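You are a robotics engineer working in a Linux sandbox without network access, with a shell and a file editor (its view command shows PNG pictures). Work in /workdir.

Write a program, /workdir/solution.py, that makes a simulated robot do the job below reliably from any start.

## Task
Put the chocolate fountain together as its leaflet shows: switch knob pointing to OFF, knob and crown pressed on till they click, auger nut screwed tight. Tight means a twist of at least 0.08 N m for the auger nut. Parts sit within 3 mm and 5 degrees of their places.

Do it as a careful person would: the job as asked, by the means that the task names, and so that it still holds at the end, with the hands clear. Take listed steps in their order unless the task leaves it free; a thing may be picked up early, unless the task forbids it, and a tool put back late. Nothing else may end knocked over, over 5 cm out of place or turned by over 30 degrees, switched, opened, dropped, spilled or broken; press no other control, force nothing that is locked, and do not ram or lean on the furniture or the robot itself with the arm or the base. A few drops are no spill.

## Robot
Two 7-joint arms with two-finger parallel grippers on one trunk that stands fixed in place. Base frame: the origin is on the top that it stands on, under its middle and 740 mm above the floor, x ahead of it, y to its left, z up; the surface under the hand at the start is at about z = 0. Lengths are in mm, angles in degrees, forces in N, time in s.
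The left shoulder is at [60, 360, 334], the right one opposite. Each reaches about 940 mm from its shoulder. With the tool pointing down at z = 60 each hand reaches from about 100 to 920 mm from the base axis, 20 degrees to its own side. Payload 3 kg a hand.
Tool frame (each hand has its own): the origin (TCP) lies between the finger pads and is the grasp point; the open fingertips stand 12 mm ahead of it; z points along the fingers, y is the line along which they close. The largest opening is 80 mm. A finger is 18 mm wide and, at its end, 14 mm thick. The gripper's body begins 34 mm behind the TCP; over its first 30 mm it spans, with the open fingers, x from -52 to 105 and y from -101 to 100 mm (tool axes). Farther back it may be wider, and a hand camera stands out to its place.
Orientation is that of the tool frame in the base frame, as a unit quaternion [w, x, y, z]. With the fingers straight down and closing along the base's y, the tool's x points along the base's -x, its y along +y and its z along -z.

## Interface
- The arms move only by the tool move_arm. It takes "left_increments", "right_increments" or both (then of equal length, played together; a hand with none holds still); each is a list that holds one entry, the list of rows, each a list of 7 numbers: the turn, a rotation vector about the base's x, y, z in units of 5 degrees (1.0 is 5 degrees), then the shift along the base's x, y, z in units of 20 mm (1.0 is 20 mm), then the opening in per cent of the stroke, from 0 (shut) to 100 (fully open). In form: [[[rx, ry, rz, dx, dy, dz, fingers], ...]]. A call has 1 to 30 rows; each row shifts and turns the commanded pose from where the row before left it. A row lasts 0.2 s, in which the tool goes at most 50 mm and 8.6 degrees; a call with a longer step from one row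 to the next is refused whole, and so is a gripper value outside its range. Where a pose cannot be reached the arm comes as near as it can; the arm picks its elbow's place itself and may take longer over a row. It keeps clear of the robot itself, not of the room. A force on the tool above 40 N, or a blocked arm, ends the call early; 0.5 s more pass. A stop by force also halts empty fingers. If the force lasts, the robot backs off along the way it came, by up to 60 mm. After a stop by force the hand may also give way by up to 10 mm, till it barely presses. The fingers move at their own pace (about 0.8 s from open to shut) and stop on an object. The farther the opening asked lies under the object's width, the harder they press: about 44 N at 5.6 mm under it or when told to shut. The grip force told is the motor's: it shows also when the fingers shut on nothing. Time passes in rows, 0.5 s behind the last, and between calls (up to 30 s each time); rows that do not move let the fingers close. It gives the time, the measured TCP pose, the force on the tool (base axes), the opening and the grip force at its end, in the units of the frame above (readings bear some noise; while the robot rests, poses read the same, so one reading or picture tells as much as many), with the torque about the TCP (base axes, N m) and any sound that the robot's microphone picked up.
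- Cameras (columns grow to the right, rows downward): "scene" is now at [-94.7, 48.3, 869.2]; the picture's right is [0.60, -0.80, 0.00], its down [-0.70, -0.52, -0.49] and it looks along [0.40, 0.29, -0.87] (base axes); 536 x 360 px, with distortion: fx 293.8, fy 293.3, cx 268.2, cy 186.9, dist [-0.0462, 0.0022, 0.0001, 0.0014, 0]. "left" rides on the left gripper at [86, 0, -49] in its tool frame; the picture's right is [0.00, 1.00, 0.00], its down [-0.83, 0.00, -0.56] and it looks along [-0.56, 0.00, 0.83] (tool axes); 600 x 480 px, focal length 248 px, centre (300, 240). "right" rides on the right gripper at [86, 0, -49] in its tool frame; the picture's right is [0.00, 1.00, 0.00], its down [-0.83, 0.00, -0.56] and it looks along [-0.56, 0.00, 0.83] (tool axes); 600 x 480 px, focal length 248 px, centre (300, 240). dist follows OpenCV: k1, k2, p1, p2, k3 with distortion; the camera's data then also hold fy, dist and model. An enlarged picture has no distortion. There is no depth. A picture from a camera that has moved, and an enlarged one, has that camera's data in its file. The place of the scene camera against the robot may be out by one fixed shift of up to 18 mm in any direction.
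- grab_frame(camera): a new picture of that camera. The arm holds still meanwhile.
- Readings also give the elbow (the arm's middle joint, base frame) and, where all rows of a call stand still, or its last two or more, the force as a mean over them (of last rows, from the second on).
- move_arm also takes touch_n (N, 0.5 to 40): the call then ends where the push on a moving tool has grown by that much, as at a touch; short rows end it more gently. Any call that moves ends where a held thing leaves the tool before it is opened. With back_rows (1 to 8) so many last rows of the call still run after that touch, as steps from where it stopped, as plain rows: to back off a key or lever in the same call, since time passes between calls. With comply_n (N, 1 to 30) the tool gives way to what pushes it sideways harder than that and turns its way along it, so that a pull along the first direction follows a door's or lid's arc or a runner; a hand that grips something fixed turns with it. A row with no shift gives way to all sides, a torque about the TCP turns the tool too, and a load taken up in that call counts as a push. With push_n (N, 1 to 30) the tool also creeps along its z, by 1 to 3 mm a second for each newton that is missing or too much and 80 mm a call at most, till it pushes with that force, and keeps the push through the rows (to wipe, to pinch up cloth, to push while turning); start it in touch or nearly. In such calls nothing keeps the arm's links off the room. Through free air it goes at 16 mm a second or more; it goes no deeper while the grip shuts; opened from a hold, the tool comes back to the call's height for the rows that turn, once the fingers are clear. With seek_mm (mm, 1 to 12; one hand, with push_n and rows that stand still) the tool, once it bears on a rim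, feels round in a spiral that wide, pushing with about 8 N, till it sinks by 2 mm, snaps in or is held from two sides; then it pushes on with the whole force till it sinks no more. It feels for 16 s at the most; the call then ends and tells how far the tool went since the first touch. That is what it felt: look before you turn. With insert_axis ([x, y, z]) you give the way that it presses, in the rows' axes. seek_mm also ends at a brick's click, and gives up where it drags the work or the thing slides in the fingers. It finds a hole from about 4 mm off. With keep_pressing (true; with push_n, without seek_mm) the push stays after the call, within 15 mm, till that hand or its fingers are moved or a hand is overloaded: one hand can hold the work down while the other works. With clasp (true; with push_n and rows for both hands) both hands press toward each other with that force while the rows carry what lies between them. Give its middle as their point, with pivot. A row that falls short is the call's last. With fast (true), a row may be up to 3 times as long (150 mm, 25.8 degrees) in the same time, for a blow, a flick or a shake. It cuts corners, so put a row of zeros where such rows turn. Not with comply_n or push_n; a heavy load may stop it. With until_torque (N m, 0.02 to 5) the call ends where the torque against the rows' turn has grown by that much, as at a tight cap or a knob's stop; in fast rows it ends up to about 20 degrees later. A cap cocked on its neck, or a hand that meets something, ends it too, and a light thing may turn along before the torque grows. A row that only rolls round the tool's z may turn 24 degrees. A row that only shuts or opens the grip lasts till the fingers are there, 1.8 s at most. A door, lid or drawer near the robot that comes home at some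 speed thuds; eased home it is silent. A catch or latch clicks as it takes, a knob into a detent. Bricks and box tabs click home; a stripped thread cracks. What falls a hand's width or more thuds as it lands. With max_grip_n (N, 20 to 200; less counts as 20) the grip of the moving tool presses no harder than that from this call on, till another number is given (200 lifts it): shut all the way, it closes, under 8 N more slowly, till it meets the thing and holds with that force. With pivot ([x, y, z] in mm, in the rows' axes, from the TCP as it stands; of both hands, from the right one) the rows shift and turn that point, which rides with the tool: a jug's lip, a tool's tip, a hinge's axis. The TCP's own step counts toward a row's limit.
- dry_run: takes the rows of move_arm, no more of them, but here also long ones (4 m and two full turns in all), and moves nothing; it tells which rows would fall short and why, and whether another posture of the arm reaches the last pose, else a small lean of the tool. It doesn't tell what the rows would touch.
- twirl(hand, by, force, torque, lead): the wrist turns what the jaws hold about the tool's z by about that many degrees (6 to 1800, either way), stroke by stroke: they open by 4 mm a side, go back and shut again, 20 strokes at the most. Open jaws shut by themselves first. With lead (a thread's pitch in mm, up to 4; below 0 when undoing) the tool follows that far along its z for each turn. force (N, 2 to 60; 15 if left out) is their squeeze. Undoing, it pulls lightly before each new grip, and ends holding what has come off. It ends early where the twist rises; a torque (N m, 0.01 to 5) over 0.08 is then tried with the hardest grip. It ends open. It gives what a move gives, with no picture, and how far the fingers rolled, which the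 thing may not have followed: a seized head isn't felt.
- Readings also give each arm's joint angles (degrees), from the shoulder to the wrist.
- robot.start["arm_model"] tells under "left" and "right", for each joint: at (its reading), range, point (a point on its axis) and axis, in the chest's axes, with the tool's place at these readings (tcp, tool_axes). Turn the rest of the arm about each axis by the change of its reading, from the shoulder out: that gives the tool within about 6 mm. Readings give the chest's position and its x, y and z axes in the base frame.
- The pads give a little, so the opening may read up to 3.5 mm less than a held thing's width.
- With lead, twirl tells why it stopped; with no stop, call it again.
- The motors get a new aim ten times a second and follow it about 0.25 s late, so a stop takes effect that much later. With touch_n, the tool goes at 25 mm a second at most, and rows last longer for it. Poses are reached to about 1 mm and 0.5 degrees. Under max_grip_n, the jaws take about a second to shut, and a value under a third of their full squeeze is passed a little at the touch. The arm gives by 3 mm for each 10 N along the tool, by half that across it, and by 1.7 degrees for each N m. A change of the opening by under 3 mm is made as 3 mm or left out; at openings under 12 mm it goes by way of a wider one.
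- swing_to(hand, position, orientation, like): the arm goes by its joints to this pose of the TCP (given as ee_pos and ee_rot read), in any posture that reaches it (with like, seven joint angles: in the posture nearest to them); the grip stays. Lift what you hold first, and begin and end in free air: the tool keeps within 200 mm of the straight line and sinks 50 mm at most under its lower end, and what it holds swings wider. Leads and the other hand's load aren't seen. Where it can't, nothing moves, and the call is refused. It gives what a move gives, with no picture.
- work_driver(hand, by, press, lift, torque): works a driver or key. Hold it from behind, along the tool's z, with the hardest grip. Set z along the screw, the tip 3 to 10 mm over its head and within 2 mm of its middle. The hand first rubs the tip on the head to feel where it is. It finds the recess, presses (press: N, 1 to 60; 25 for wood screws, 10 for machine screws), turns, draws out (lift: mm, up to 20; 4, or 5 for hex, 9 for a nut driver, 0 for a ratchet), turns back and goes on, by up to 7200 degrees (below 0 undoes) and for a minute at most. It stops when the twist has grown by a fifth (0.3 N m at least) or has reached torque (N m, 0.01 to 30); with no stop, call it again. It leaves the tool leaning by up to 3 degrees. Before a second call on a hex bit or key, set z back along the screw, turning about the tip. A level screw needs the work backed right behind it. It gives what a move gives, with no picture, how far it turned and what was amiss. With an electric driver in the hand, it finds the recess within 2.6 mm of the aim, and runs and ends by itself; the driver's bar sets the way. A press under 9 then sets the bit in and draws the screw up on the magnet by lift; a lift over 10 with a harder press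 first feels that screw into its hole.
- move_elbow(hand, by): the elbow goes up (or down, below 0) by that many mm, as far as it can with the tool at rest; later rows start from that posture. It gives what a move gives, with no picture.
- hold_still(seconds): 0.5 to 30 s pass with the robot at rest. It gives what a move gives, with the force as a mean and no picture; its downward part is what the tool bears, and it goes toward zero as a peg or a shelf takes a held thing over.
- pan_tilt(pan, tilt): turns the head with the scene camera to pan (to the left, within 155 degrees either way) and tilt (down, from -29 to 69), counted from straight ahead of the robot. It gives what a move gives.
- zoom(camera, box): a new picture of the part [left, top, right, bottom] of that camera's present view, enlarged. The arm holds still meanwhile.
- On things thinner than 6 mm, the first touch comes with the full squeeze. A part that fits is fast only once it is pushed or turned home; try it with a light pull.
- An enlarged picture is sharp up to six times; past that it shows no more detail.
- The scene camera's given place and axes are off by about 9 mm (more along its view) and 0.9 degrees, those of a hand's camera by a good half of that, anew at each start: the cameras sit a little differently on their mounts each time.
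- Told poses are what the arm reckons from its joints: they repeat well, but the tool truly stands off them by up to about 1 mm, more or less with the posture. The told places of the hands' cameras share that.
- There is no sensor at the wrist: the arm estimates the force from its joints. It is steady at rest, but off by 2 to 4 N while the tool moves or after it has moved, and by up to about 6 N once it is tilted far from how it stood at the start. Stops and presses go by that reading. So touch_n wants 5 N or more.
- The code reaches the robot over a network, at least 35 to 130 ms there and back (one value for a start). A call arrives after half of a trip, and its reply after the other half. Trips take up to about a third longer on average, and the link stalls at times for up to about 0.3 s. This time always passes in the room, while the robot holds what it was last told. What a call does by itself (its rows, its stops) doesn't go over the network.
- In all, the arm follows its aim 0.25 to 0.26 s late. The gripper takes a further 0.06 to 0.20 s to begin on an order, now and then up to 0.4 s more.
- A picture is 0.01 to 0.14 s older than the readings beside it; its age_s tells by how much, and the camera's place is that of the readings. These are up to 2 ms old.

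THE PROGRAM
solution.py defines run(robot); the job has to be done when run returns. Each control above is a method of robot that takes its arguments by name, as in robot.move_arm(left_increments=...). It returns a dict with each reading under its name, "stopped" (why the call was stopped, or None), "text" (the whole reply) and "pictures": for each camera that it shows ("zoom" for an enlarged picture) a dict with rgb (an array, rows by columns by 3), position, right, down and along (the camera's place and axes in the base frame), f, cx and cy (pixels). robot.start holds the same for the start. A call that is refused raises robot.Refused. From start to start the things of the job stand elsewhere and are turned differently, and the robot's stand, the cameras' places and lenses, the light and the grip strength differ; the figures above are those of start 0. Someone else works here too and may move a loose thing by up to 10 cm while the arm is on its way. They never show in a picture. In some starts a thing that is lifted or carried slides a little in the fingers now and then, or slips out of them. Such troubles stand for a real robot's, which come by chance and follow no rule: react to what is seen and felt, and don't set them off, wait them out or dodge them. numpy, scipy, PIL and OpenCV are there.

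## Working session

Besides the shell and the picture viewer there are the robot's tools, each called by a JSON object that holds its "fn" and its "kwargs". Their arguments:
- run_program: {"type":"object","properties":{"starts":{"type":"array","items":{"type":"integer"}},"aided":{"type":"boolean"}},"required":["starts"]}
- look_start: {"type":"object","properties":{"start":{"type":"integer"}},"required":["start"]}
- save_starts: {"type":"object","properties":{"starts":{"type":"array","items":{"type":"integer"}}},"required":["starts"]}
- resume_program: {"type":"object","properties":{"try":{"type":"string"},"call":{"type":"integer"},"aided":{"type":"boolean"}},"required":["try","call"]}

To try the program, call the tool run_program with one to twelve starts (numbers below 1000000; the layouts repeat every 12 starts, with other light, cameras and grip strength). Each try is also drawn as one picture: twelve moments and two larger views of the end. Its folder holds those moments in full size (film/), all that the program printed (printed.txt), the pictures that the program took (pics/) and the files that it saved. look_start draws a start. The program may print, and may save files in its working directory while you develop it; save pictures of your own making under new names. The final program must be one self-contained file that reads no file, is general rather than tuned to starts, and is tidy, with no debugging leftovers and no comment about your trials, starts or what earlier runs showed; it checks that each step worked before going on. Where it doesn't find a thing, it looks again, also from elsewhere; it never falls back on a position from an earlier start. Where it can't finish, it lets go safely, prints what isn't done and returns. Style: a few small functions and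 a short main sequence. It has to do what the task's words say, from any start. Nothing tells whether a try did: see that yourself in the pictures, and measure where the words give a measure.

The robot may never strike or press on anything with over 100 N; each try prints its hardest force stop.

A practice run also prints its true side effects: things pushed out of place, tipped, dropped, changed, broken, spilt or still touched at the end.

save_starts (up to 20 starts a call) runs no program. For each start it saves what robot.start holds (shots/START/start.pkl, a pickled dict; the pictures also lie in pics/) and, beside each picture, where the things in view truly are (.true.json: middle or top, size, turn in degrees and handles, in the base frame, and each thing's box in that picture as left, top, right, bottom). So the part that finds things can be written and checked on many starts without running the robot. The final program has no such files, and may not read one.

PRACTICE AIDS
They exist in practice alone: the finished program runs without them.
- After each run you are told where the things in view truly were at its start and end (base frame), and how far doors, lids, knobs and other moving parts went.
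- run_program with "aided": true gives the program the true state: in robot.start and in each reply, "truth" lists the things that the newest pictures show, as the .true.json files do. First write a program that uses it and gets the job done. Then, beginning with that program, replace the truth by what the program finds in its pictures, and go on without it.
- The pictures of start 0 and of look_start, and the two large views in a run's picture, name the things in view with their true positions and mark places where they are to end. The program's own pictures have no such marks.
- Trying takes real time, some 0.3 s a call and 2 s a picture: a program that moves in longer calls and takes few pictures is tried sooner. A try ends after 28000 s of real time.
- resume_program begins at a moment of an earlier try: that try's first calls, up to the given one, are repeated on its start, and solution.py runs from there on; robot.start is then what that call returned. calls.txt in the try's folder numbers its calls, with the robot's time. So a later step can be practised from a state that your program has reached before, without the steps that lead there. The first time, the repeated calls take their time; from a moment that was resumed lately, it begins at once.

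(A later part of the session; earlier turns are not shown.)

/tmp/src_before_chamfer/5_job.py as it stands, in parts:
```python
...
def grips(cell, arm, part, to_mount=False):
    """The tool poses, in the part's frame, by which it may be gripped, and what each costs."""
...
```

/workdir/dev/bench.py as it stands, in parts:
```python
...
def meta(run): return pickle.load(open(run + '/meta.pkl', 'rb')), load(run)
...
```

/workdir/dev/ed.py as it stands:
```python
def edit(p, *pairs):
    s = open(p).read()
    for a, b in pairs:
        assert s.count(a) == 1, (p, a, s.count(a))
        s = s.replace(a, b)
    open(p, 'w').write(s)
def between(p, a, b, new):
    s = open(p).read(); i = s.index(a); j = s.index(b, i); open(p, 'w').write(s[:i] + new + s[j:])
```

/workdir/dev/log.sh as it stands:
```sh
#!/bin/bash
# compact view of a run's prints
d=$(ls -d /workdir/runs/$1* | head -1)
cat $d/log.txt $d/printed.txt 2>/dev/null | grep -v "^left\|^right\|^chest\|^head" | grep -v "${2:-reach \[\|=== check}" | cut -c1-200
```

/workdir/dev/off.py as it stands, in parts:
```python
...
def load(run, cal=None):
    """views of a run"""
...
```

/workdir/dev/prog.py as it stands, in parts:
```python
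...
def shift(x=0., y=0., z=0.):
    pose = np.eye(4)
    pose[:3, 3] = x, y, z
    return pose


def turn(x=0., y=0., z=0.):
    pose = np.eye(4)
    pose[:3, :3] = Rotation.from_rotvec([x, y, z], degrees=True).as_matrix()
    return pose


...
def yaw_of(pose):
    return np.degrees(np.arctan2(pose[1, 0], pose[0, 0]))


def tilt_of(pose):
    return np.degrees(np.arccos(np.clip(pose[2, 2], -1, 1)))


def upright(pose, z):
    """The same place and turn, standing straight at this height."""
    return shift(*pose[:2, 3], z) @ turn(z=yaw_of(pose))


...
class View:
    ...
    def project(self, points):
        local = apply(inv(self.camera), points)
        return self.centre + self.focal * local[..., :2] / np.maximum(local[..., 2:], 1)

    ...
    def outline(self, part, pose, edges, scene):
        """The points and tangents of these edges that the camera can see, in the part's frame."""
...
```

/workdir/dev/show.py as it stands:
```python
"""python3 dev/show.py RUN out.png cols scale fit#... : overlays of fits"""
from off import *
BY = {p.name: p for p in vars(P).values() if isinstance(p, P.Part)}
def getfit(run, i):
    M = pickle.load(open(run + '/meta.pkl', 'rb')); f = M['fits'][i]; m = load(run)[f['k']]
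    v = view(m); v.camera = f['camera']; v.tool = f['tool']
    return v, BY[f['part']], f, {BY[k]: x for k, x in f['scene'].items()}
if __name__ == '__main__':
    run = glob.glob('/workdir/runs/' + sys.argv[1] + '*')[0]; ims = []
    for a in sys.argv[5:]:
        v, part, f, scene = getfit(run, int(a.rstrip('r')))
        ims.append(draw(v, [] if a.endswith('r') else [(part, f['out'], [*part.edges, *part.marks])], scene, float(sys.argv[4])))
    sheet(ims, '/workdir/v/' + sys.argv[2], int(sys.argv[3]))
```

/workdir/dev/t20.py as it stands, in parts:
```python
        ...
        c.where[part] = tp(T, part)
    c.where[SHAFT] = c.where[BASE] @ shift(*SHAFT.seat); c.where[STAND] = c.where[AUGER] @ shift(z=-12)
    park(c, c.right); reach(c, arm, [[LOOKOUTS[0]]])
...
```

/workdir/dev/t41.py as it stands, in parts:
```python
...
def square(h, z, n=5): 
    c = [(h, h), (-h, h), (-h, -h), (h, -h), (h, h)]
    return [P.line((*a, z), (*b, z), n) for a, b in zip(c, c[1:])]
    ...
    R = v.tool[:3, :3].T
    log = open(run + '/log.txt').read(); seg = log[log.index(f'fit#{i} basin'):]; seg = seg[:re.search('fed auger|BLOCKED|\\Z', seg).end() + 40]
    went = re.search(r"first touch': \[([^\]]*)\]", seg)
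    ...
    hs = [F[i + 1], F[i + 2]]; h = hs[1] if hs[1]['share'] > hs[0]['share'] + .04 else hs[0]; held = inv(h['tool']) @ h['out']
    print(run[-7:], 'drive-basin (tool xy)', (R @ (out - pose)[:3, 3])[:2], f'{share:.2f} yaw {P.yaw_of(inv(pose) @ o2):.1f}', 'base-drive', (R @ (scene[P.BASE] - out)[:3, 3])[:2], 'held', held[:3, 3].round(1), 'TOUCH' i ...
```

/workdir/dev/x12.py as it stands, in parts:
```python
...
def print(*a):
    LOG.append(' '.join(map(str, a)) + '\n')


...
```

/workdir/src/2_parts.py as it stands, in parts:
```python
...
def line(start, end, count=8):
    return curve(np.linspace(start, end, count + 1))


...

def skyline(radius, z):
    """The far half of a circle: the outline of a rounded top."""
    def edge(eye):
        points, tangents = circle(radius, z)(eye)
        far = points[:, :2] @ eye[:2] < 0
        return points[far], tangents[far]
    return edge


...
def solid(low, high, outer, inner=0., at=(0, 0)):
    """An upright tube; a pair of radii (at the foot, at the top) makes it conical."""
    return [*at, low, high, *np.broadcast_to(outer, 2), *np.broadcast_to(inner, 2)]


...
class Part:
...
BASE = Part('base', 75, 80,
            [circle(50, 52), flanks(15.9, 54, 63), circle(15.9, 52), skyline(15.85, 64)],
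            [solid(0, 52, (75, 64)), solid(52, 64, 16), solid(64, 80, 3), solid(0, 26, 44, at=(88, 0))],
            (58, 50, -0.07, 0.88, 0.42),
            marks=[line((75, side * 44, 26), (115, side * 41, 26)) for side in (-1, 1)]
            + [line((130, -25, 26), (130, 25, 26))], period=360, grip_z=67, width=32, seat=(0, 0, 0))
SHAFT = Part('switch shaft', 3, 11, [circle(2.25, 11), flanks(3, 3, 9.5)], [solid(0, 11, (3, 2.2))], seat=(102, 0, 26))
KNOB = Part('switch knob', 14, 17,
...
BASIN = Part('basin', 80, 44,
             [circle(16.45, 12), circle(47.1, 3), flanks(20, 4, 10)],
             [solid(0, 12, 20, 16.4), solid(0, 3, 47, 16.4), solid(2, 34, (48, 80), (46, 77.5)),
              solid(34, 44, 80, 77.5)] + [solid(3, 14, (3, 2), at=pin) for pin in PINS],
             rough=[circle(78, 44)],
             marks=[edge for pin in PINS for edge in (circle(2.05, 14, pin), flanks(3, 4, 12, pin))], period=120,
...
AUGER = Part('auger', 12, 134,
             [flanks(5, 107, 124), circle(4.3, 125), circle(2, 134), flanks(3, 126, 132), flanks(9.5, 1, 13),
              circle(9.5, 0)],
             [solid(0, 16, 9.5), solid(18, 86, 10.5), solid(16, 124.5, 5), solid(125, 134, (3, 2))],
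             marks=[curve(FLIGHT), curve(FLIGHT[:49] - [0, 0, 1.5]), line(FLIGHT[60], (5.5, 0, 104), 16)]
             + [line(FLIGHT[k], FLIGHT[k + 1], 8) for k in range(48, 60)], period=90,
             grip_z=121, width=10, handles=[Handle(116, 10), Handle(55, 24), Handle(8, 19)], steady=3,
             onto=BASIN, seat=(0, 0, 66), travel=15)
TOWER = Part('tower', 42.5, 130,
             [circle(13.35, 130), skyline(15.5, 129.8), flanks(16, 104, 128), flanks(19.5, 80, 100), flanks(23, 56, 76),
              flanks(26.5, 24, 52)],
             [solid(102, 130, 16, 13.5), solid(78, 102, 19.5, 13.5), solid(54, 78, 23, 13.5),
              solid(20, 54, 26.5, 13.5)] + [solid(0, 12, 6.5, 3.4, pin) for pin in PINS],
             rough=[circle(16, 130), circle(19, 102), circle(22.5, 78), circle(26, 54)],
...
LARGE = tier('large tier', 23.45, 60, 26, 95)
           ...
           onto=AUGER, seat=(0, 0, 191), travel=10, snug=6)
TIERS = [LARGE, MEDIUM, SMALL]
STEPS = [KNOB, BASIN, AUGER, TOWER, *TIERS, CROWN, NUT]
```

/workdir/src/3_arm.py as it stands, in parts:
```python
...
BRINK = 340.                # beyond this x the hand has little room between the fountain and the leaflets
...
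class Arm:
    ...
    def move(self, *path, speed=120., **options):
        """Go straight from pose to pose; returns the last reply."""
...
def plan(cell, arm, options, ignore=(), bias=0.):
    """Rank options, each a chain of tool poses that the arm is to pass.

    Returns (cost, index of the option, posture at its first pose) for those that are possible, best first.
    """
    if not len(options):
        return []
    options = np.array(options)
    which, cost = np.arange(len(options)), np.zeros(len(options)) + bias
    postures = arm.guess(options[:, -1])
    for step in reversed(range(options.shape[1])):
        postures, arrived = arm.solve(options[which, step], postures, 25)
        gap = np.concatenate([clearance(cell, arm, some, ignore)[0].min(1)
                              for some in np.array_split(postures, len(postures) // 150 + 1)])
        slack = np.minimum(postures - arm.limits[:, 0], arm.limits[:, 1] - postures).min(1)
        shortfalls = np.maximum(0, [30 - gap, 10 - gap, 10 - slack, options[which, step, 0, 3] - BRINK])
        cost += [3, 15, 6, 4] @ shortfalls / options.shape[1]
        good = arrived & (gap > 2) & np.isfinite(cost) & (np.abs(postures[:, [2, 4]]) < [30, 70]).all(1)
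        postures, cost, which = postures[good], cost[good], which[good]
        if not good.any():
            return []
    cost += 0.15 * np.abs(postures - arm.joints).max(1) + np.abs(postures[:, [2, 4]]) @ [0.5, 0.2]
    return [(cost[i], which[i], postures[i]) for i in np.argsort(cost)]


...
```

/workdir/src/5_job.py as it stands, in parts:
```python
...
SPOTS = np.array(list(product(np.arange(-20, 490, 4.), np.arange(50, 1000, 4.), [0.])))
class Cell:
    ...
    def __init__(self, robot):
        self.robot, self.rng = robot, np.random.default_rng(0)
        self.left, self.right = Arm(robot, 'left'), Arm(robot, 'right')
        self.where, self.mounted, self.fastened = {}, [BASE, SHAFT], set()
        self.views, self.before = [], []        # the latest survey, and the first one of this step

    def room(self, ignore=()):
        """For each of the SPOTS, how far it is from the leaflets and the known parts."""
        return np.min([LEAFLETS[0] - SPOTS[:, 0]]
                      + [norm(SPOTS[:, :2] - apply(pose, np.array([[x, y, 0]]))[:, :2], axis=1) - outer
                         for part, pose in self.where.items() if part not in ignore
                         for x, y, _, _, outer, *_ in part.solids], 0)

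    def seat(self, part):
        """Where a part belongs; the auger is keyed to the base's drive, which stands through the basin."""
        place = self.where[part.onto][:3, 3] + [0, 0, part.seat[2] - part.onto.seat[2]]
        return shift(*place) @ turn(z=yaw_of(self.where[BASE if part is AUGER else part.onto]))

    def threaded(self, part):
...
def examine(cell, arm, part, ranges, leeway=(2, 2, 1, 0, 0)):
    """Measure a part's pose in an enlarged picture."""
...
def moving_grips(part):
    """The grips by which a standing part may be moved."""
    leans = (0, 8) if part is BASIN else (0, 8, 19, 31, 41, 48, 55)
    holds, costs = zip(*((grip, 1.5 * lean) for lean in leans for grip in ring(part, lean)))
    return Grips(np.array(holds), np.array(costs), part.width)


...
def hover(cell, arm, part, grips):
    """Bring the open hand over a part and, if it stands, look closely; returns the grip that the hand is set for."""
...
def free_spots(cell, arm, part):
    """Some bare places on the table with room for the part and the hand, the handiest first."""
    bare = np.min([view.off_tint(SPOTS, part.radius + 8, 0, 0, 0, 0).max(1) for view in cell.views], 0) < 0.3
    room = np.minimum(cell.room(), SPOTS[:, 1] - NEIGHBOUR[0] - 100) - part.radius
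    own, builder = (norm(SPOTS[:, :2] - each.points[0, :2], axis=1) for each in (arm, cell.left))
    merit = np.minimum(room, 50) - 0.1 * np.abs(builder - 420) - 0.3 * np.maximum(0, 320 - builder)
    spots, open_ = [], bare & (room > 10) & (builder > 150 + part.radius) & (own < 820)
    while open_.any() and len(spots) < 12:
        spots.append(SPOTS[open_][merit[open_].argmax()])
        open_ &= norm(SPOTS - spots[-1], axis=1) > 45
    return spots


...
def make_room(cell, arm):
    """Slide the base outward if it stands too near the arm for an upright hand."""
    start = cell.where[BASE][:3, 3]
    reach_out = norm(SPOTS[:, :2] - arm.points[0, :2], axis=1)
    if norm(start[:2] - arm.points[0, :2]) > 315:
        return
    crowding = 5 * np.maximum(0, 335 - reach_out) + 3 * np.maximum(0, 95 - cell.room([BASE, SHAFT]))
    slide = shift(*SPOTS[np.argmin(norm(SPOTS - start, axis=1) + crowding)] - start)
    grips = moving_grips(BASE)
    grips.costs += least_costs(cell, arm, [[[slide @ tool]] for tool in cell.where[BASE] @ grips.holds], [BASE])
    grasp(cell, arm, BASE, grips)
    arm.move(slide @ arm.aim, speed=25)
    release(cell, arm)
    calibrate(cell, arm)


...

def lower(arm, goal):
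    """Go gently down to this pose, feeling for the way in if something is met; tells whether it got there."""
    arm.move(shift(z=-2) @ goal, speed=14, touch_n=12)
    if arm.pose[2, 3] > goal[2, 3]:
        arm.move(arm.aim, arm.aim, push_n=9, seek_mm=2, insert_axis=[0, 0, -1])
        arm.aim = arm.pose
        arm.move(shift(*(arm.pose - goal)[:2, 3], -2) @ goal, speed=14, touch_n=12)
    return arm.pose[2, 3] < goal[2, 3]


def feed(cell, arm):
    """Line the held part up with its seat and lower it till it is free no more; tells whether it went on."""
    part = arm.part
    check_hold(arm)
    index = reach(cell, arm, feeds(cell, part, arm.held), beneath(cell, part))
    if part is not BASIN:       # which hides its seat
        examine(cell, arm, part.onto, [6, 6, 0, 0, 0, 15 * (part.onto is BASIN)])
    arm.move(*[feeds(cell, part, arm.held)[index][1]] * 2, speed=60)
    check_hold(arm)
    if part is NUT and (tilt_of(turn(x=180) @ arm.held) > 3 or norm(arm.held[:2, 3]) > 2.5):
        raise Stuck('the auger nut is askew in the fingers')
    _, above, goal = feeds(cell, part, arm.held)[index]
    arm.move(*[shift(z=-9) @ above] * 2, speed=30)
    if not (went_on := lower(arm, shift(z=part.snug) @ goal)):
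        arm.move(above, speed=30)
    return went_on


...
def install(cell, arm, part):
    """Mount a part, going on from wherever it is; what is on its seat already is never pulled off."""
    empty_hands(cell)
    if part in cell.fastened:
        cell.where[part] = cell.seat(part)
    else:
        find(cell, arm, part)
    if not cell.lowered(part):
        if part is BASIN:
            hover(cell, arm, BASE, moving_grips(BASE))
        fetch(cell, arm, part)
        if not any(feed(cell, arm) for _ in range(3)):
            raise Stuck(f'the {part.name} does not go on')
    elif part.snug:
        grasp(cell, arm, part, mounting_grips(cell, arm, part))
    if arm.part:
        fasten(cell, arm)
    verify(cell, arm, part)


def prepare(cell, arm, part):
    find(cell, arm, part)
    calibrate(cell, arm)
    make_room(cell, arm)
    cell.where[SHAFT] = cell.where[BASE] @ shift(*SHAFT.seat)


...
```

```bash
cd /workdir/dev; cat >> t41.py <<'EOF'
    hs_pose = h['tool']; foot = h['out']
    seat = P.shift(*out[:2, 3], 66)
    print('     tool yaw', round(P.yaw_of(v.tool) ), 'lean', round(180 - P.tilt_of(v.tool)), 'foot-basin at above', (foot - f['out'])[:2, 3].round(1), 'held tilt', round(P.tilt_of(foot), 1), 'share', round(h['share'], 2), re.findall(r'q \[[^\]]*\]', log[:log.index(f'fit#{i} basin')])[-2], re.findall(r'TOUCH z=\[[^\]]*\]', seg)[:1], 'goal', (P.shift(*f['out'][:2, 3]) @ P.turn(z=P.yaw_of(foot)) @ inv(held))[:2, 3].round(1))
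EOF
python3 t41.py | paste - - | sed 's/drive-basin (tool xy)//; s/base-drive \[[^]]*\]//' | cut -c1-260
```

```text
start68  [ 0.21 -0.27] 0.85 yaw -0.4  held [-135.5  211.1  242. ] TOUCH  	     tool yaw -117 lean 8 foot-basin at above [-0.7  0.4] held tilt 0.0 share 0.91 q [-33. -24.   7. 156.   9.  54.  31.] ['TOUCH z=[369.6, 481.9, 201.3]'] goal [325.1 269. ]
start69  [-0.46  0.31] 0.96 yaw -0.0  held [-24.    0.3 171.6]   	     tool yaw -136 lean 8 foot-basin at above [0.5 0.3] held tilt 0.1 share 0.88 q [-44. -22.  22. 153.  12.  56.  11.] [] goal [379.7 478.9]
start70  [-0.52 -0.05] 0.88 yaw -0.4  held [-39.    0.2 116. ]   	     tool yaw -158 lean 19 foot-basin at above [0.5 0.6] held tilt 0.2 share 0.92 q [-27. -13.   6. 145.   2.  67.   1.] [] goal [383.3 478.4]
start71  [-0.08 -0.59] 0.99 yaw -0.2  held [-40.8   0.  119.2]   	     tool yaw -164 lean 19 foot-basin at above [1.  0.7] held tilt 0.2 share 0.85 q [-40. -13.  20. 144.   3.  68.  -7.] [] goal [383.2 481.8]
start72  [ 0.19 -0.15] 0.90 yaw -0.4  held [-17.    1.2 121. ]   	     tool yaw 179 lean 8 foot-basin at above [-0.1  0.2] held tilt 0.0 share 0.89 q [-17. -24.   0. 157.  -3.  55. -16.] [] goal [363.3 465.5]
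start74  [0.49 0.34] 0.91 yaw -0.5  held [-16.5  -0.4 120.9]   	     tool yaw -105 lean 8 foot-basin at above [-0.4 -1.2] held tilt 0.4 share 0.86 q [-21. -23.  -3. 157.   7.  52.  47.] [] goal [385.2 467. ]
start75  [-0.56 -0.17] 0.91 yaw -0.2  held [-39.3   0.1 116.6]   	     tool yaw -170 lean 19 foot-basin at above [0.5 0.7] held tilt 0.1 share 0.94 q [-37. -14.  19. 145.   2.  67. -10.] [] goal [384.3 474.7]
start76  [0.03 0.58] 0.84 yaw -0.1  held [-17.4  -0.1 121.3]   	     tool yaw -170 lean 8 foot-basin at above [-0.6 -1.2] held tilt 0.4 share 0.86 q [ -9. -21. -10. 154.  -6.  55.  -4.] [] goal [377.5 474.6]
start77  [ 0.51 -0.49] 0.94 yaw 0.7  held [-38.    0.3 116.2]   	     tool yaw -176 lean 19 foot-basin at above [-0.1  0.3] held tilt 0.2 share 0.88 q [ -5. -14. -11. 145.  -7.  67.  -8.] [] goal [383.7 473. ]
start78  [0.32 0.23] 0.90 yaw 0.3  held [-17.7   0.3 120.4]   	     tool yaw -153 lean 8 foot-basin at above [ 0.2 -0.2] held tilt 0.2 share 0.85 q [-36. -20.  15. 153.   8.  55.   0.] [] goal [380.6 478.2]
start79  [-0.23 -0.4 ] 0.86 yaw 0.5  held [-16.9  -0.5 121. ]   	     tool yaw -147 lean 8 foot-basin at above [-1.  -0.3] held tilt 0.4 share 0.87 q [-68. -30.  44. 154.  24.  59. -10.] [] goal [364.9 489.7]
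start80  [ 0.02 -0.75] 0.78 yaw -0.5  held [-16.9   0.6 120. ]   	     tool yaw -118 lean 8 foot-basin at above [ 0.4 -0.8] held tilt 0.1 share 0.79 q [-14. -24. -12. 157.   0.  53.  37.] [] goal [369.1 480.8]
start81  [-0.3   0.04] 0.86 yaw -0.3  held [-18.3  -0.4 118.4]   	     tool yaw -120 lean 9 foot-basin at above [ 0.4 -0.4] held tilt 0.5 share 0.87 q [-19. -22.  -6. 155.   4.  53.  33.] [] goal [378.7 478.4]
start82  [ 0.4  -0.75] 0.82 yaw -0.3  held [-39.9  -0.8 116.4]   	     tool yaw -157 lean 19 foot-basin at above [0.3 0.4] held tilt 0.2 share 0.91 q [ -7. -13. -13. 145.  -2.  67.   4.] [] goal [381.5 480.2]
start83  [ 0.22 -0.52] 0.90 yaw -0.2  held [  1.8   0.8 120.3]   	     tool yaw -86 lean 0 foot-basin at above [0.7 0. ] held tilt 0.4 share 0.81 q [-37. -27.  13. 161.   8.  46.  62.] [] goal [382.4 483.3]
start84  [0. 0.] 0.00 yaw -0.0  held [-17.3  -0.3 120.3]   	     tool yaw 178 lean 8 foot-basin at above [-0.6  1.3] held tilt 0.6 share 0.92 q [ -8. -25.  -8. 157.  -8.  56. -12.] [] goal [361.  465.3]
start85  [0.02 0.01] 0.00 yaw 0.0  held [-17.2   1.5 120.1]   	     tool yaw -120 lean 8 foot-basin at above [0.8 0.3] held tilt 0.2 share 0.85 q [-57. -27.  33. 155.  23.  57.  18.] [] goal [373.1 478.6]
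start89  [ 0.04 -0.03] 0.90 yaw -0.2  held [-38.9   0.8 115.9] TOUCH [-3.7 -1.3] 	     tool yaw -102 lean 19 foot-basin at above [0.1 0.3] held tilt 0.1 share 0.83 q [-28. -19.  -0. 152.  17.  61.  39.] ['TOUCH z=[383.5, 474.4, 202.5]'] goal [383.3 473.4]
start90  [-0.3  -0.48] 0.84 yaw -0.4  held [-17.3   0.1 120.2]   	     tool yaw -151 lean 8 foot-basin at above [-0.1 -0.1] held tilt 0.1 share 0.9 q [-46. -22.  25. 153.  12.  56.  -2.] [] goal [380.5 479.3]
start91  [ 0.44 -0.23] 0.98 yaw -0.3  held [-17.5   0.5 120.1]   	     tool yaw -149 lean 8 foot-basin at above [-0.2  1.2] held tilt 0.2 share 0.87 q [-65. -28.  42. 154.  22.  59. -10.] [] goal [365.  490.2]
tart100  [0.85 0.15] 0.94 yaw -0.2  held [ -0.7   0.1 121.1]   	     tool yaw 10 lean 1 foot-basin at above [-1.4  1.1] held tilt 0.3 share 0.81 q [  21.  -47.  -47.  165.  -38.   58. -162.] [] goal [375.4 477.1]
tart101  [-0.06  0.44] 0.87 yaw -0.0  held [-38.5  -0.1 115. ] TOUCH [0.2 1.4] 	     tool yaw -72 lean 19 foot-basin at above [-0.4  0.4] held tilt 0.4 share 0.73 q [  4. -32. -36. 160.   1.  50.  80.] ['TOUCH z=[382.7, 473.9, 201.2]'] goal [382.2 473.8]
tart102  [0.25 0.42] 0.93 yaw 0.1  held [  1.3   0.1 122.4] TOUCH [-2.5  1.4] 	     tool yaw 13 lean 0 foot-basin at above [-1.8  1.8] held tilt 0.2 share 0.79 q [  -6.  -36.  -18.  166.  -14.   50. -178.] ['TOUCH z=[379.7, 480.8, 202.1]'] goal [378.3 480.8]
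tart103  [-0.51  0.06] 0.86 yaw -0.7  held [-17.2   0.4 120.2] TOUCH [-3.3 -0.2] 	     tool yaw -75 lean 8 foot-basin at above [-0.1 -1. ] held tilt 0.1 share 0.83 q [-82. -46.  53. 159.  48.  66.  40.] ['TOUCH z=[365.7, 487.3, 201.8]'] goal [365.7 487.7]
start92  [0.63 0.19] 0.90 yaw 0.1  held [-39.8  -0.4 114.5]   	     tool yaw -74 lean 19 foot-basin at above [-0.4  0.4] held tilt 0.2 share 0.84 q [-37. -26.   4. 160.  25.  55.  57.] [] goal [369.2 481.9]
start93  [ 0.53 -0.44] 0.90 yaw -0.5  held [ -1.3  -0.8 122.8] TOUCH [0.1 1.9] BLOCKED	     tool yaw 11 lean 0 foot-basin at above [-0.1 -1. ] held tilt 0.3 share 0.75 q [  32.  -58.  -57.  163.  -50.   68. -152.] ['TOUCH z=[377.8, 478.0, 203.0]'] goal [377.6 
start94  [ 0.47 -0.43] 0.91 yaw -0.3  held [-39.4  -0.9 115.8] TOUCH [-4.3 -1.6] 	     tool yaw -62 lean 19 foot-basin at above [-1.6 -0.7] held tilt 0.2 share 0.84 q [-94. -42.  51. 157.  51.  73.  39.] ['TOUCH z=[346.3, 526.2, 203.0]'] goal [346.3 525.7]
start95  [0.56 0.39] 0.95 yaw 0.8  held [-39.2   0.6 115.8]   	     tool yaw -59 lean 19 foot-basin at above [ 0.9 -0.2] held tilt 0.2 share 0.83 q [-49. -30.  18. 161.  35.  53.  65.] [] goal [382.4 482.7]
start96  [ 0.37 -0.6 ] 0.96 yaw -0.8  held [-39.6  -0.4 116.1]   	     tool yaw -92 lean 19 foot-basin at above [-0.9 -0.2] held tilt 0.1 share 0.76 q [-18. -27. -13. 159.  13.  58.  51.] [] goal [360.9 465.6]
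start97  [0.29 0.37] 0.93 yaw -0.3  held [  0.8  -0.7 121.1] TOUCH [1.5 0.1] 	     tool yaw 13 lean 0 foot-basin at above [-3.2 -0.9] held tilt 0.7 share 0.87 q [  -7.  -38.  -17.  168.  -13.   50. -179.] ['TOUCH z=[370.6, 478.4, 200.6]'] goal [369.5 478.3]
start98  [0.38 0.51] 0.94 yaw -0.2  held [ -0.2  -0.6 120.9]   	     tool yaw 15 lean 0 foot-basin at above [-1.9 -0.2] held tilt 0.4 share 0.86 q [  44.  -69.  -63.  161.  -58.   78. -138.] [] goal [383.8 465.1]
start99  [ 0.77 -0.32] 0.99 yaw -0.5  held [-38.6  -0.5 116.3] TOUCH [-3.8 -0.4] 	     tool yaw -32 lean 19 foot-basin at above [-1.4  0.3] held tilt 0.2 share 0.84 q [-23. -28. -12. 164.  20.  38.  98.] ['TOUCH z=[397.5, 526.0, 202.2]'] goal [397.2 524.5]
```

```bash
cd /workdir/dev; cat > t42.py <<'EOF'
from show import *
# arm error at the part's foot on arrival above the seat
for batch in sys.argv[1:]:
  res = {}
  for run in sorted(glob.glob(f'/workdir/runs/{batch}*')):
    if not os.path.exists(run + '/meta.pkl'): continue
    F = pickle.load(open(run + '/meta.pkl', 'rb'))['fits']
    for a, b in zip(F, F[1:]):
        part = BY[b['part']]
        if part.onto and a['part'] == part.onto.name and a['ranges'][0] == 6 and b['pivot'][2, 2] < 0:
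            e = (b['pose'] - a['out'])[:2, 3]
            res.setdefault(part.name, []).append([norm(e), P.tilt_of(b['pose']), P.yaw_of(b['tool']), norm((b['out'] - b['pose'])[:2, 3])])
  for k, v in res.items():
    v = np.array(v); print(batch, f'{k:12}', 'err', v[:, 0].round(1), 'tilt', v[:, 1].mean().round(2), 'refit', v[:, 3].mean().round(2)); print(' ' * 16, 'yaw', v[:, 2].round().astype(int))
EOF
python3 t42.py 042 050; cd ..; for r in 95 96 101 102; do echo $r; grep -B4 -A12 "left the tool" runs/050_start$r/log.txt | grep "left the tool\|TRUE\|reach" | cut -c1-150 | head -12; done
```

```text
042 switch knob  err [0.6 0.2 0.7 0.3 0.6 0.3 0.2 0.8 0.6 0.8 0.3 1.1] tilt 0.28 refit 0.09
                 yaw [-178  163 -175 -179  178  177  180  173  160  168  176  164]
042 auger        err [1.6 1.  0.8 1.1 0.7 1.3 0.8 0.8 0.2 0.  1.1] tilt 0.2 refit 0.24
                 yaw [-117 -136 -158 -164  179 -104 -170 -170 -176 -153 -147]
042 tower        err [1.8 0.7 0.7 0.7 0.5 0.7 0.5 0.3 0.7] tilt 0.2 refit 0.1
                 yaw [ -92  170 -164 -179  173 -170 -162  175 -150]
042 large tier   err [0.7 0.6 0.7 1.1 0.9 0.5 1.2 0.7 0.9] tilt 0.17 refit 0.11
                 yaw [-153 -120 -153 -122  -97 -127 -115 -126 -149]
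042 medium tier  err [0.7 0.6 1.1 0.6 0.4 1.  0.6 0.5 0.7] tilt 0.16 refit 0.05
                 yaw [-161 -158 -164 -176  140 -168 -176 -168 -164]
042 small tier   err [0.6 0.5 0.2 0.6 0.3 1.  0.8 0.9 0.9] tilt 0.19 refit 0.09
                 yaw [-152 -176 -152 -152 -156 -159 -176 -153 -149]
042 crown        err [0.6 0.9 0.5 0.5 0.5 0.8 1.1 1.1 0.5] tilt 0.17 refit 0.07
                 yaw [-167 -146 -167 -178 -171 -155 -176 -157 -170]
042 auger nut    err [0.1 0.4 1.  0.3 0.6 0.1 0.8 0.9 0.7] tilt 0.19 refit 0.11
                 yaw [-165 -145 -167 -149  155  146 -171  127 -130]
050 switch knob  err [1.1 0.2 0.9 0.3 0.5 0.7 0.5 0.6 0.5 0.2 0.9 0.6] tilt 0.15 refit 0.05
                 yaw [ 174 -178  177 -180 -178  179 -168 -179 -166  177  180  177]
050 auger        err [1.9 0.7 2.8 1.1 0.3 0.6 1.3 0.7 1.7 1.  1.1 2.7 1.5 1.3] tilt 0.19 refit 0.48
                 yaw [ 10 -72  13 -75 -74  11   9   9 -62 -59 -91  13  15 -32]
050 tower        err [2.2 1.  2.8 0.6 0.6 1.  1.9 1.5 1.2 2.4 0.4 1.8] tilt 0.26 refit 0.15
                 yaw [ 40  33  42 -59  63  44 -78  30 -61 -48  29  13]
050 large tier   err [0.3 0.8 1.4 1.1 1.1 1.1 1.9 1.1 0.7 1.1 0.9 1.3] tilt 0.19 refit 0.09
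                 yaw [-70 -55 -60 -54 -74 -61 -61 -64 -75 -48 -57 -48]
050 medium tier  err [1.7 0.7 1.7 1.3 0.7 0.8 1.1 0.7 1.2 1.7 1.5 2. ] tilt 0.2 refit 0.26
                 yaw [ 54 -53 -66 -58 -59 -58 -82 -47 -60 -61  40  28]
050 small tier   err [1.4 0.4 1.2 0.9 1.5 1.3 1.3 1.5 0.6 1.9 1.1 1.7] tilt 0.26 refit 0.14
                 yaw [-65 -60 -67 -69 -63 -59 -78 -44 -64 -60 -58 -31]
050 crown        err [0.6 0.7 1.9 1.  1.4 1.1 1.2 1.1 0.8 1.8 1.  1. ] tilt 0.23 refit 0.54
                 yaw [-65   0  15 -56 -73  14 -48 -75 -63  15 -60 -65]
050 auger nut    err [1.1 1.  2.8 1.4 0.8 1.  1.1 1.2 1.1 2.3 1.1 1.9] tilt 0.24 refit 0.28
                 yaw [ 13 -54  29 -54 -69 -77  81  16 -62 -58  27  30]
95
[279] t=428.9 move_arm stopped=stopped in row 5 (left hand): the held thing left the tool z=[350.1, 279.6, 94.8] F=[0.2, 0.5, -0.2] gap=0.0 {}
TRUE small tier [349.0, 262.0, 12.0] [0.0, 24.0] yaw -77.0 tilt 0
TRUE small tier [349.0, 262.0, 12.0] [0.0, 24.0] yaw -77.0 tilt 0
TRUE small tier [349.0, 262.0, 12.0] [0.0, 24.0] yaw -77.0 tilt 0
[301] t=479.3 reach [349. 262.  62.] lean 8 q [ 10.   4.   8. 167.  -1.  18.   3.] plan-q [ 9. -0. -8.  0.  3. -0. -2.] err 0.4/0.2 (4.7s)
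[309] t=492.9 reach [348. 517. 270.] lean 9 q [-34. -37.   2. 163.  13.  52.  96.] plan-q [ 8. -0. -8.  0. -6. -1.  5.] err 0.2/0.2 (12.9s)
96
[325] t=517.9 move_arm stopped=stopped in row 10 (left hand): the held thing left the tool z=[407.4, 323.1, 150.0] F=[-1.0, -1.1, 1.2] gap=0.0 {}
TRUE crown [436.0, 275.0, 9.0] [0.0, 18.0] yaw 71.0 tilt 180
TRUE crown [436.0, 275.0, 9.0] [0.0, 18.0] yaw 71.0 tilt 180
TRUE crown [436.0, 275.0, 9.0] [0.0, 18.0] yaw 71.0 tilt 180
[348] t=569.9 reach [431. 276.  61.] lean 7 q [ 25.  12.  -5. 161.  26.   0. -20.] plan-q [-10.  -0.   4.   1. -28.  -1.  21.] err 0.4/0.1 (3.4s)
TRUE crown [291.0, 711.0, 9.0] [0.0, 19.0] yaw 83.0 tilt 179
TRUE crown [291.0, 711.0, 9.0] [0.0, 19.0] yaw 83.0 tilt 179
101
[108] t=168.7 move_arm stopped=stopped in row 7 (left hand): the held thing left the tool z=[385.7, 689.5, 64.5] F=[-0.5, 0.0, -0.5] gap=1.3 {'hardest
TRUE basin [384.0, 691.0, 22.0] [0.0, 44.0] yaw -65.0 tilt 0
102
[212] t=334.3 move_arm stopped=stopped in row 3 (left hand): the held thing left the tool z=[412.6, 313.3, 86.8] F=[-1.0, 1.1, -1.7] gap=0.0 {}
TRUE large tier [404.0, 310.0, 13.0] [0.0, 26.0] yaw -87.0 tilt 0
TRUE large tier [404.0, 310.0, 13.0] [0.0, 26.0] yaw -87.0 tilt 0
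TRUE large tier [404.0, 310.0, 13.0] [0.0, 26.0] yaw -87.0 tilt 0
[234] t=392.8 reach [404. 310.  63.] lean 0 q [-16.   8.  20. 164. -16.   9.  79.] plan-q [ 24.  -1. -20.   0.  16.  -0. -11.] err 0.3/0.2 (2.1s)
[242] t=404.1 reach [343. 545. 268.] lean 0 q [-37. -33.   4. 161.   3.  52.  84.] plan-q [ 10.  -0. -11.  -0.  -8.   0.   6.] err 0.3/0.1 (6.8s)
TRUE medium tier [261.0, 298.0, 13.0] [0.0, 25.0] yaw -89.0 tilt 0
[264] t=435.4 reach [264. 299.  64.] lean 41 q [ -7.   8.  26. 161. -12.  54.   1.] plan-q [ 25.  -1. -24.   0.   4.  -1.  -3.] err 0.5/0.1 (2.9s)
[271] t=448.2 move_arm stopped=stopped in row 7 (left hand): the held thing left the tool z=[240.5, 389.2, 227.9] F=[-1.1, 0.9, 0.0] gap=0.0 {'heard':
TRUE medium tier [250.0, 369.0, 13.0] [0.0, 25.0] yaw -64.0 tilt 0
TRUE medium tier [250.0, 369.0, 13.0] [0.0, 25.0] yaw -64.0 tilt 0
TRUE medium tier [250.0, 369.0, 13.0] [0.0, 25.0] yaw -64.0 tilt 0
```

```bash
cd /workdir; dev/log.sh 050_start96 "=== check" | sed -n '/left the tool/,/TRUE auger nut/p' | grep -v "^   survey" | cut -c1-170; cd dev; cat > t43.py <<'EOF'
from show import *
res = {}
for run in sorted(glob.glob('/workdir/runs/042*') + glob.glob('/workdir/runs/050*')):
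    if not os.path.exists(run + '/meta.pkl'): continue
    for f in pickle.load(open(run + '/meta.pkl', 'rb'))['fits']:
        if f['ranges'][0] == 6 and f['ranges'][1] == 6: res.setdefault(f['part'], []).append(f['out'][2, 3] - BY[f['part']].seat[2])
for k, v in res.items(): print(k, len(v), np.mean(v).round(2), np.std(v).round(2), np.min(v).round(1), np.max(v).round(1))
EOF
python3 t43.py
```

```text
[325] t=517.9 move_arm stopped=stopped in row 10 (left hand): the held thing left the tool z=[407.4, 323.1, 150.0] F=[-1.0, -1.1, 1.2] gap=0.0 {}
Trouble: the crown slipped out of the fingers.
TRUE crown [436.0, 275.0, 9.0] [0.0, 18.0] yaw 71.0 tilt 180
[344] t=550.9 any_way_up crown from [433.8  274.86   9.  ] middle [436.6  274.83   8.35] axis [-0.01  0.01 -1.  ] tilt 179 share 0.85 (16s)
TRUE crown [436.0, 275.0, 9.0] [0.0, 18.0] yaw 71.0 tilt 180
TRUE crown [436.0, 275.0, 9.0] [0.0, 18.0] yaw 71.0 tilt 180
[348] t=569.9 reach [431. 276.  61.] lean 7 q [ 25.  12.  -5. 161.  26.   0. -20.] plan-q [-10.  -0.   4.   1. -28.  -1.  21.] err 0.4/0.1 (3.4s)
[353] t=576.6 fit#136 crown at [438.29 273.11  54.72] yaw 177.0 tilt 179.0 moved [ 1.84 -1.46 -0.31] [ 0.1   0.15 -3.06] share 0.87 (0.2s)
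[353] t=576.6 fit#137 crown at [437.89 273.09  55.2 ] yaw 180.0 tilt 179.9 moved [ 1.44 -1.47  0.17] [-0.44 -0.69 -0.04] share 0.94 (0.1s)
TRUE crown [291.0, 711.0, 9.0] [0.0, 19.0] yaw 83.0 tilt 179
[375] t=621.8 any_way_up crown from [293.27 709.45   8.05] middle [290.78 710.31   8.35] axis [-0.01 -0.   -1.  ] tilt 180 share 0.86 (20s)
TRUE crown [291.0, 711.0, 9.0] [0.0, 19.0] yaw 83.0 tilt 179
TRUE crown [291.0, 711.0, 9.0] [0.0, 19.0] yaw 83.0 tilt 179
[379] t=647.3 reach [307. 729.  56.] lean 31 q [ -8.  39. -47. 123.  26.  64. -26.] plan-q [-49. -12.  48.   1. -31.  -5.  23.] err 0.3/0.2 (4.7s)
[384] t=653.5 fit#142 crown at [289.64 707.98  54.86] yaw -177.7 tilt 173.3 moved [-0.45 -2.03  0.2 ] [ 5.31 -4.54  2.48] share 0.92 (0.2s)
[384] t=653.5 fit#143 crown at [291.28 709.98  53.76] yaw 179.7 tilt 178.6 moved [ 1.19 -0.02 -0.9 ] [-0.03  0.9  -0.37] share 0.83 (0.1s)
[386] t=663.9 reach [322.  99. 351.] lean 92 q [  32.    4.  -19.  134.   58.  119. -108.] plan-q [ 3. -0. -3. -0.  0.  0. -0.] err 0.3/0.1 (14.8s)
[387] t=663.9 fit#144 crown at [318.29  99.85 347.53] yaw -112.9 tilt 61.2 moved [-2.01  0.58 -2.15] [-0.99 -4.02  0.49] share 0.84 (0.2s)
[387] t=663.9 fit#145 crown at [318.38 100.03 347.44] yaw -120.5 tilt 61.7 moved [-1.93  0.76 -2.24] [ 1.02 -1.59 -1.43] share 0.93 (0.1s)
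[390] t=669.4 reach [288.  58. 382.] lean 54 q [ 45. -28.  14. 162. -12. -10.   1.] plan-q [ 1.  0.  0.  0.  6.  0. -5.] err 0.5/0.1 (5.4s)
[399] t=685.9 fit#146 crown HELD at [319.09 102.11 349.68] yaw -124.6 tilt 62.6 moved [1.88 0.79 1.6 ] [ 1.2   0.42 -2.28] share 0.94 (0.2s)
[399] t=685.9 fit#147 crown HELD at [319.05 102.1  349.66] yaw -119.9 tilt 62.5 moved [1.85 0.78 1.58] [ 0.13 -1.14 -1.21] share 0.93 (0.1s)
[401] t=691.5 reach [318. 185.  62.] lean 9 q [ 53.  37.  12. 107. -11.  46.  -5.] plan-q [ 12.  -1. -13.   0.  11.  -1.  -7.] err 0.3/0.2 (9.7s)
[403] t=696.3 move_arm stopped=stopped in row 10 (right hand): TOUCH z=[201.1, 779.4, 350.2] F=[-0.4, 0.8, 1.6] gap=49.3 {}
[410] t=710.2 reach [321. 186.  56.] lean 8 q [ 28.   6.   5. 165.  -0.  17.   3.] plan-q [ 5. -0. -5.  0.  2. -0. -1.] err 0.7/0.1 (5.6s)
[411] t=710.2 fit#148 crown at [318.4  182.12  -1.05] yaw -120.0 tilt 0.0 moved [-1.6  -3.88 -1.05] [0. 0. 0.] share 0.97 (0.1s)
[416] t=717.0 fit#149 crown HELD at [317.99 181.7   36.83] yaw -118.6 tilt 0.2 moved [-0.65 -0.54 -0.79] [-0.07  0.02  1.34] share 0.98 (0.2s)
[416] t=717.0 fit#150 crown HELD at [318.01 181.69  36.81] yaw -119.9 tilt 0.2 moved [-0.63 -0.55 -0.81] [-0.03  0.06  0.01] share 0.99 (0.1s)
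[418] t=723.9 reach [346. 494. 257.] lean 8 q [-17. -38. -13. 165.  -0.  52.  90.] plan-q [-8.  0.  8.  0.  7. -0. -5.] err 0.4/0.4 (14.2s)
[419] t=723.9 fit#151 tower at [361.1  464.77  55.35] yaw -61.3 tilt 0.0 moved [-0.09 -0.12 -0.32] [0. 0. 0.] share 0.91 (0.2s)
[421] t=725.9 fit#152 crown HELD at [360.35 464.46 213.96] yaw 28.8 tilt 0.2 moved [ 0.02 -0.11  0.04] [-0.1  -0.    0.29] share 0.97 (0.2s)
[421] t=725.9 fit#153 crown HELD at [360.36 464.46 213.97] yaw 28.5 tilt 0.2 moved [ 0.03 -0.11  0.05] [-0.1  -0.02 -0.  ] share 0.97 (0.1s)
   fed crown [-0.04  0.29  2.08] [-2.   2.   1.7]
[429] t=734.9 move_arm stopped=None z=[360.4, 465.9, 193.6] F=[-1.8, 1.2, 11.4] gap=40.0 {'heard': 'snap'}
[433] t=738.3 fit#154 crown at [361.06 464.95 175.57] yaw 28.8 tilt 0.1 moved [-0.04  0.18 -0.78] [-0.06  0.08  0.  ] share 0.98 (0.1s)
TRUE crown [361.0, 465.0, 185.0] [176.0, 194.0] yaw 119.0 tilt 0
TRUE auger nut [176.0, 554.0, 12.0] [0.0, 24.0] yaw -99.0 tilt 0
switch shaft 24 0.01 0.11 -0.2 0.2
basin 46 -0.54 0.29 -1.3 0.1
tower 84 0.76 0.62 -1.0 2.1
auger 21 1.49 0.53 0.7 3.2
```

```bash
cd /workdir; cat > /tmp/e.py <<'EOF'
from ed import *
edit('src/3_arm.py',
("""        shortfalls = np.maximum(0, [30 - gap, 10 - gap, 10 - slack, options[which, step, 0, 3] - BRINK])
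        cost += [3, 15, 6, 4] @ shortfalls / options.shape[1]
""", """        cost += [3, 15, 6] @ np.maximum(0, [30 - gap, 10 - gap, 10 - slack]) / options.shape[1]
"""))
edit('src/2_parts.py',
("""def skyline(radius, z):""", '''def square(half, z):
    corners = [(half, half, z), (-half, half, z), (-half, -half, z), (half, -half, z)]
    return [line(corners[k - 1], corners[k], 5) for k in range(4)]


def skyline(radius, z):'''),
("""SHAFT = Part('switch shaft',""", """DRIVE = Part('drive', 3, 16, square(1.95, 16) + square(3, 14.2), [solid(0, 14, 2.9)], seat=(0, 0, 64))
SHAFT = Part('switch shaft',"""),
("""solid(52, 64, 16), solid(64, 80, 3), solid(0, 26""", """solid(52, 64, 16), solid(0, 26"""),
("""             onto=BASIN, seat=(0, 0, 66), travel=15)""", """             onto=DRIVE, seat=(0, 0, 66), travel=15)"""),
("""TIERS = [LARGE""", """FIXED = [BASE, DRIVE, SHAFT]
TIERS = [LARGE"""))
edit('src/5_job.py',
("""{}, [BASE, SHAFT], set()""", """{}, list(FIXED), set()"""),
('''        """Where a part belongs; the auger is keyed to the base's drive, which stands through the basin."""
        place = self.where[part.onto][:3, 3] + [0, 0, part.seat[2] - part.onto.seat[2]]
        return shift(*place) @ turn(z=yaw_of(self.where[BASE if part is AUGER else part.onto]))
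''', '''        """Where a part belongs."""
        return upright(self.where[part.onto], part.seat[2])
'''),
("""cell.room([BASE, SHAFT])""", """cell.room(FIXED)"""),
("""cell.where[BASE] @ grips.holds], [BASE])""", """cell.where[BASE] @ grips.holds], FIXED)"""),
("""    cell.where[SHAFT] = cell.where[BASE] @ shift(*SHAFT.seat)
""", """    cell.where.update({each: cell.where[BASE] @ shift(*each.seat) for each in FIXED})
"""),
("""        examine(cell, arm, part.onto, [6, 6, 0, 0, 0, 15 * (part.onto is BASIN)])
""", """        examine(cell, arm, part.onto, [6, 6, 0, 0, 0, 15 * (part is TOWER)], (2, 2, part.onto.radius > 20, 0, 0))
"""),
("""    arm.move(*[shift(z=-9) @ above] * 2, speed=30)
""", """    align(arm, shift(z=-9) @ above)
"""),
("""def lower(arm, goal):""", '''def align(arm, pose):
    """Go to a pose, and correct it till the readings put the held part's foot where it should be."""
    for _ in range(4):
        arm.move(pose, pose, speed=30)
        if norm(((arm.pose - pose) @ arm.held)[:2, 3]) < 0.35:
            break


def lower(arm, goal):'''),
("""- 0.3 * np.maximum(0, 320 - builder)
""", """- 0.3 * np.maximum(0, 320 - builder)
    merit -= 0.5 * np.maximum(0, SPOTS[:, 0] - BRINK)
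"""))
EOF
PYTHONPATH=dev python3 /tmp/e.py; grep -n "SHAFT\|BASE\]" src/5_job.py; cat >> dev/dbg.py <<'EOF'


def align(arm, pose):
    errors = []
    for _ in range(4):
        arm.move(pose, pose, speed=30)
        errors.append(round(float(norm(((arm.pose - pose) @ arm.held)[:2, 3])), 2))
        if errors[-1] < 0.35:
            break
    print('   align', arm.part.name, errors)
EOF
dev/build.sh dev/dbg.py dev/x7.py; cd dev; sed -i 's/c.where\[SHAFT\] = c.where\[BASE\] @ shift(\*SHAFT.seat)/c.where.update({e: c.where[BASE] @ shift(*e.seat) for e in FIXED})/g' t20.py t31.py t33.py; cat > t44.py <<'EOF'
from show import *
for run in ('049_start84', '049_start85'):
    run = '/workdir/runs/' + run
    F = pickle.load(open(run + '/meta.pkl', 'rb'))['fits']
    i = [i for i, f in enumerate(F) if f['part'] == 'basin' and 'auger' in f['scene'] and f['scene']['auger'][2, 3] > 80 and f['ranges'][0] == 6][0]
    v, part, f, scene = getfit(run, i)
    pose = P.shift(*f['out'][:2, 3], 64) @ P.turn(z=P.yaw_of(scene[P.BASE]))
    print(i, f['share'], {k.name: len(v.outline(P.DRIVE, pose, P.DRIVE.edges, {k: x})[0]) for k, x in scene.items()}, v.project(pose[None, :3, 3]))
EOF
python3 t44.py
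```

```text
159:    start, sightings = cell.where[BASE][:3, 3].copy(), []
163:        sightings.append((view.told, inv(view.camera) @ cell.where[BASE]))
174:    cell.where[BASE] = shift(*result.x[6:]) @ turn(z=yaw_of(mean))
482:    start = cell.where[BASE][:3, 3]
489:    grips.costs += least_costs(cell, arm, [[[slide @ tool]] for tool in cell.where[BASE] @ grips.holds], FIXED)
634:    cell.where.update({each: cell.where[BASE] @ shift(*each.seat) for each in FIXED})
1686 solution.py
63 0.9765896234778257 {'base': 0, 'switch shaft': 0, 'switch knob': 0, 'basin': 0, 'large tier': 0, 'medium tier': 0, 'small tier': 0, 'tower': 0, 'drying stand': 0, 'crown': 0, 'auger nut': 0, 'auger': 0} [[ 281.75 -141.55]]
75 0.937981480923096 {'base': 40, 'switch shaft': 40, 'switch knob': 40, 'basin': 40, 'large tier': 40, 'medium tier': 40, 'small tier': 40, 'tower': 40, 'drying stand': 40, 'crown': 40, 'auger nut': 40, 'auger': 40} [[303.73 183.9 ]]
```

```bash
cd /workdir; cat > /tmp/e.py <<'EOF'
from ed import *
edit('src/5_job.py',
("""    def seat(self, part):""", '''    def place_base(self, pose):
        self.where.update({part: pose @ shift(*part.seat) for part in FIXED})

    def seat(self, part):'''),
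("""    cell.where[BASE] = shift(*result.x[6:]) @ turn(z=yaw_of(mean))""", """    cell.place_base(shift(*result.x[6:]) @ turn(z=yaw_of(mean)))"""),
("""    cell.where.update({each: cell.where[BASE] @ shift(*each.seat) for each in FIXED})
""", ""),
("""            hover(cell, arm, BASE, moving_grips(BASE))
""", """            hover(cell, arm, BASE, moving_grips(BASE))
            cell.place_base(cell.where[BASE])
"""))
EOF
PYTHONPATH=dev python3 /tmp/e.py; grep -n "def make_room" -A17 src/5_job.py; dev/build.sh dev/dbg.py dev/x7.py; cd dev; export OMP_NUM_THREADS=1 OPENBLAS_NUM_THREADS=1; python3 t20.py 8 & python3 t20.py 9; wait
```

```text
483:def make_room(cell, arm):
484-    """Slide the base outward if it stands too near the arm for an upright hand."""
485-    start = cell.where[BASE][:3, 3]
486-    reach_out = norm(SPOTS[:, :2] - arm.points[0, :2], axis=1)
487-    if norm(start[:2] - arm.points[0, :2]) > 315:
488-        return
489-    crowding = 5 * np.maximum(0, 335 - reach_out) + 3 * np.maximum(0, 95 - cell.room(FIXED))
490-    slide = shift(*SPOTS[np.argmin(norm(SPOTS - start, axis=1) + crowding)] - start)
491-    grips = moving_grips(BASE)
492-    grips.costs += least_costs(cell, arm, [[[slide @ tool]] for tool in cell.where[BASE] @ grips.holds], FIXED)
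493-    grasp(cell, arm, BASE, grips)
494-    arm.move(slide @ arm.aim, speed=25)
495-    release(cell, arm)
496-    calibrate(cell, arm)
497-
498-
499-# ---------------------------------------------------------------- mounting
500-
1689 solution.py
9 base r 340.0
   base [378.5 479.5   0. ] ['0/143', '20/149']
   switch knob ['31/166', '31/167', '31/133', '31/145', '31/145', '31/160'] 5s
8 base r 304.0
   base [372. 482.   0.] ['0/143', '20/149', '19/161']
   switch knob ['48/167', '48/167', '48/122', '31/145', '31/145', '31/161'] 5s
   basin ['8/139', '8/139', '8/162'] 1s
   basin ['8/139', '8/139', '8/163'] 1s
   auger ['8/163', '8/163', '8/153'] 2s
   auger ['8/164', '8/164', '8/156'] 2s
   tower ['0/146', '0/146', '0/143'] 2s
   tower ['8/148', '0/153', '0/144'] 2s
   large tier ['0/164', '0/153'] 2s
   large tier ['0/164', '0/154'] 1s
   medium tier ['41/167', '41/121', '8/146', '8/145'] 4s
   small tier ['19/161', '19/139'] 1s
   medium tier ['41/166', '41/121', '8/146', '8/146'] 5s
   crown ['0/152', '0/156'] 1s
   small tier ['19/161', '19/140'] 1s
   crown ['8/151', '8/152'] 1s
   auger nut ['48/165', '48/114', '0/151', '0/157'] 3s
   auger nut ['19/167', '19/138', '0/151', '0/158'] 3s
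```

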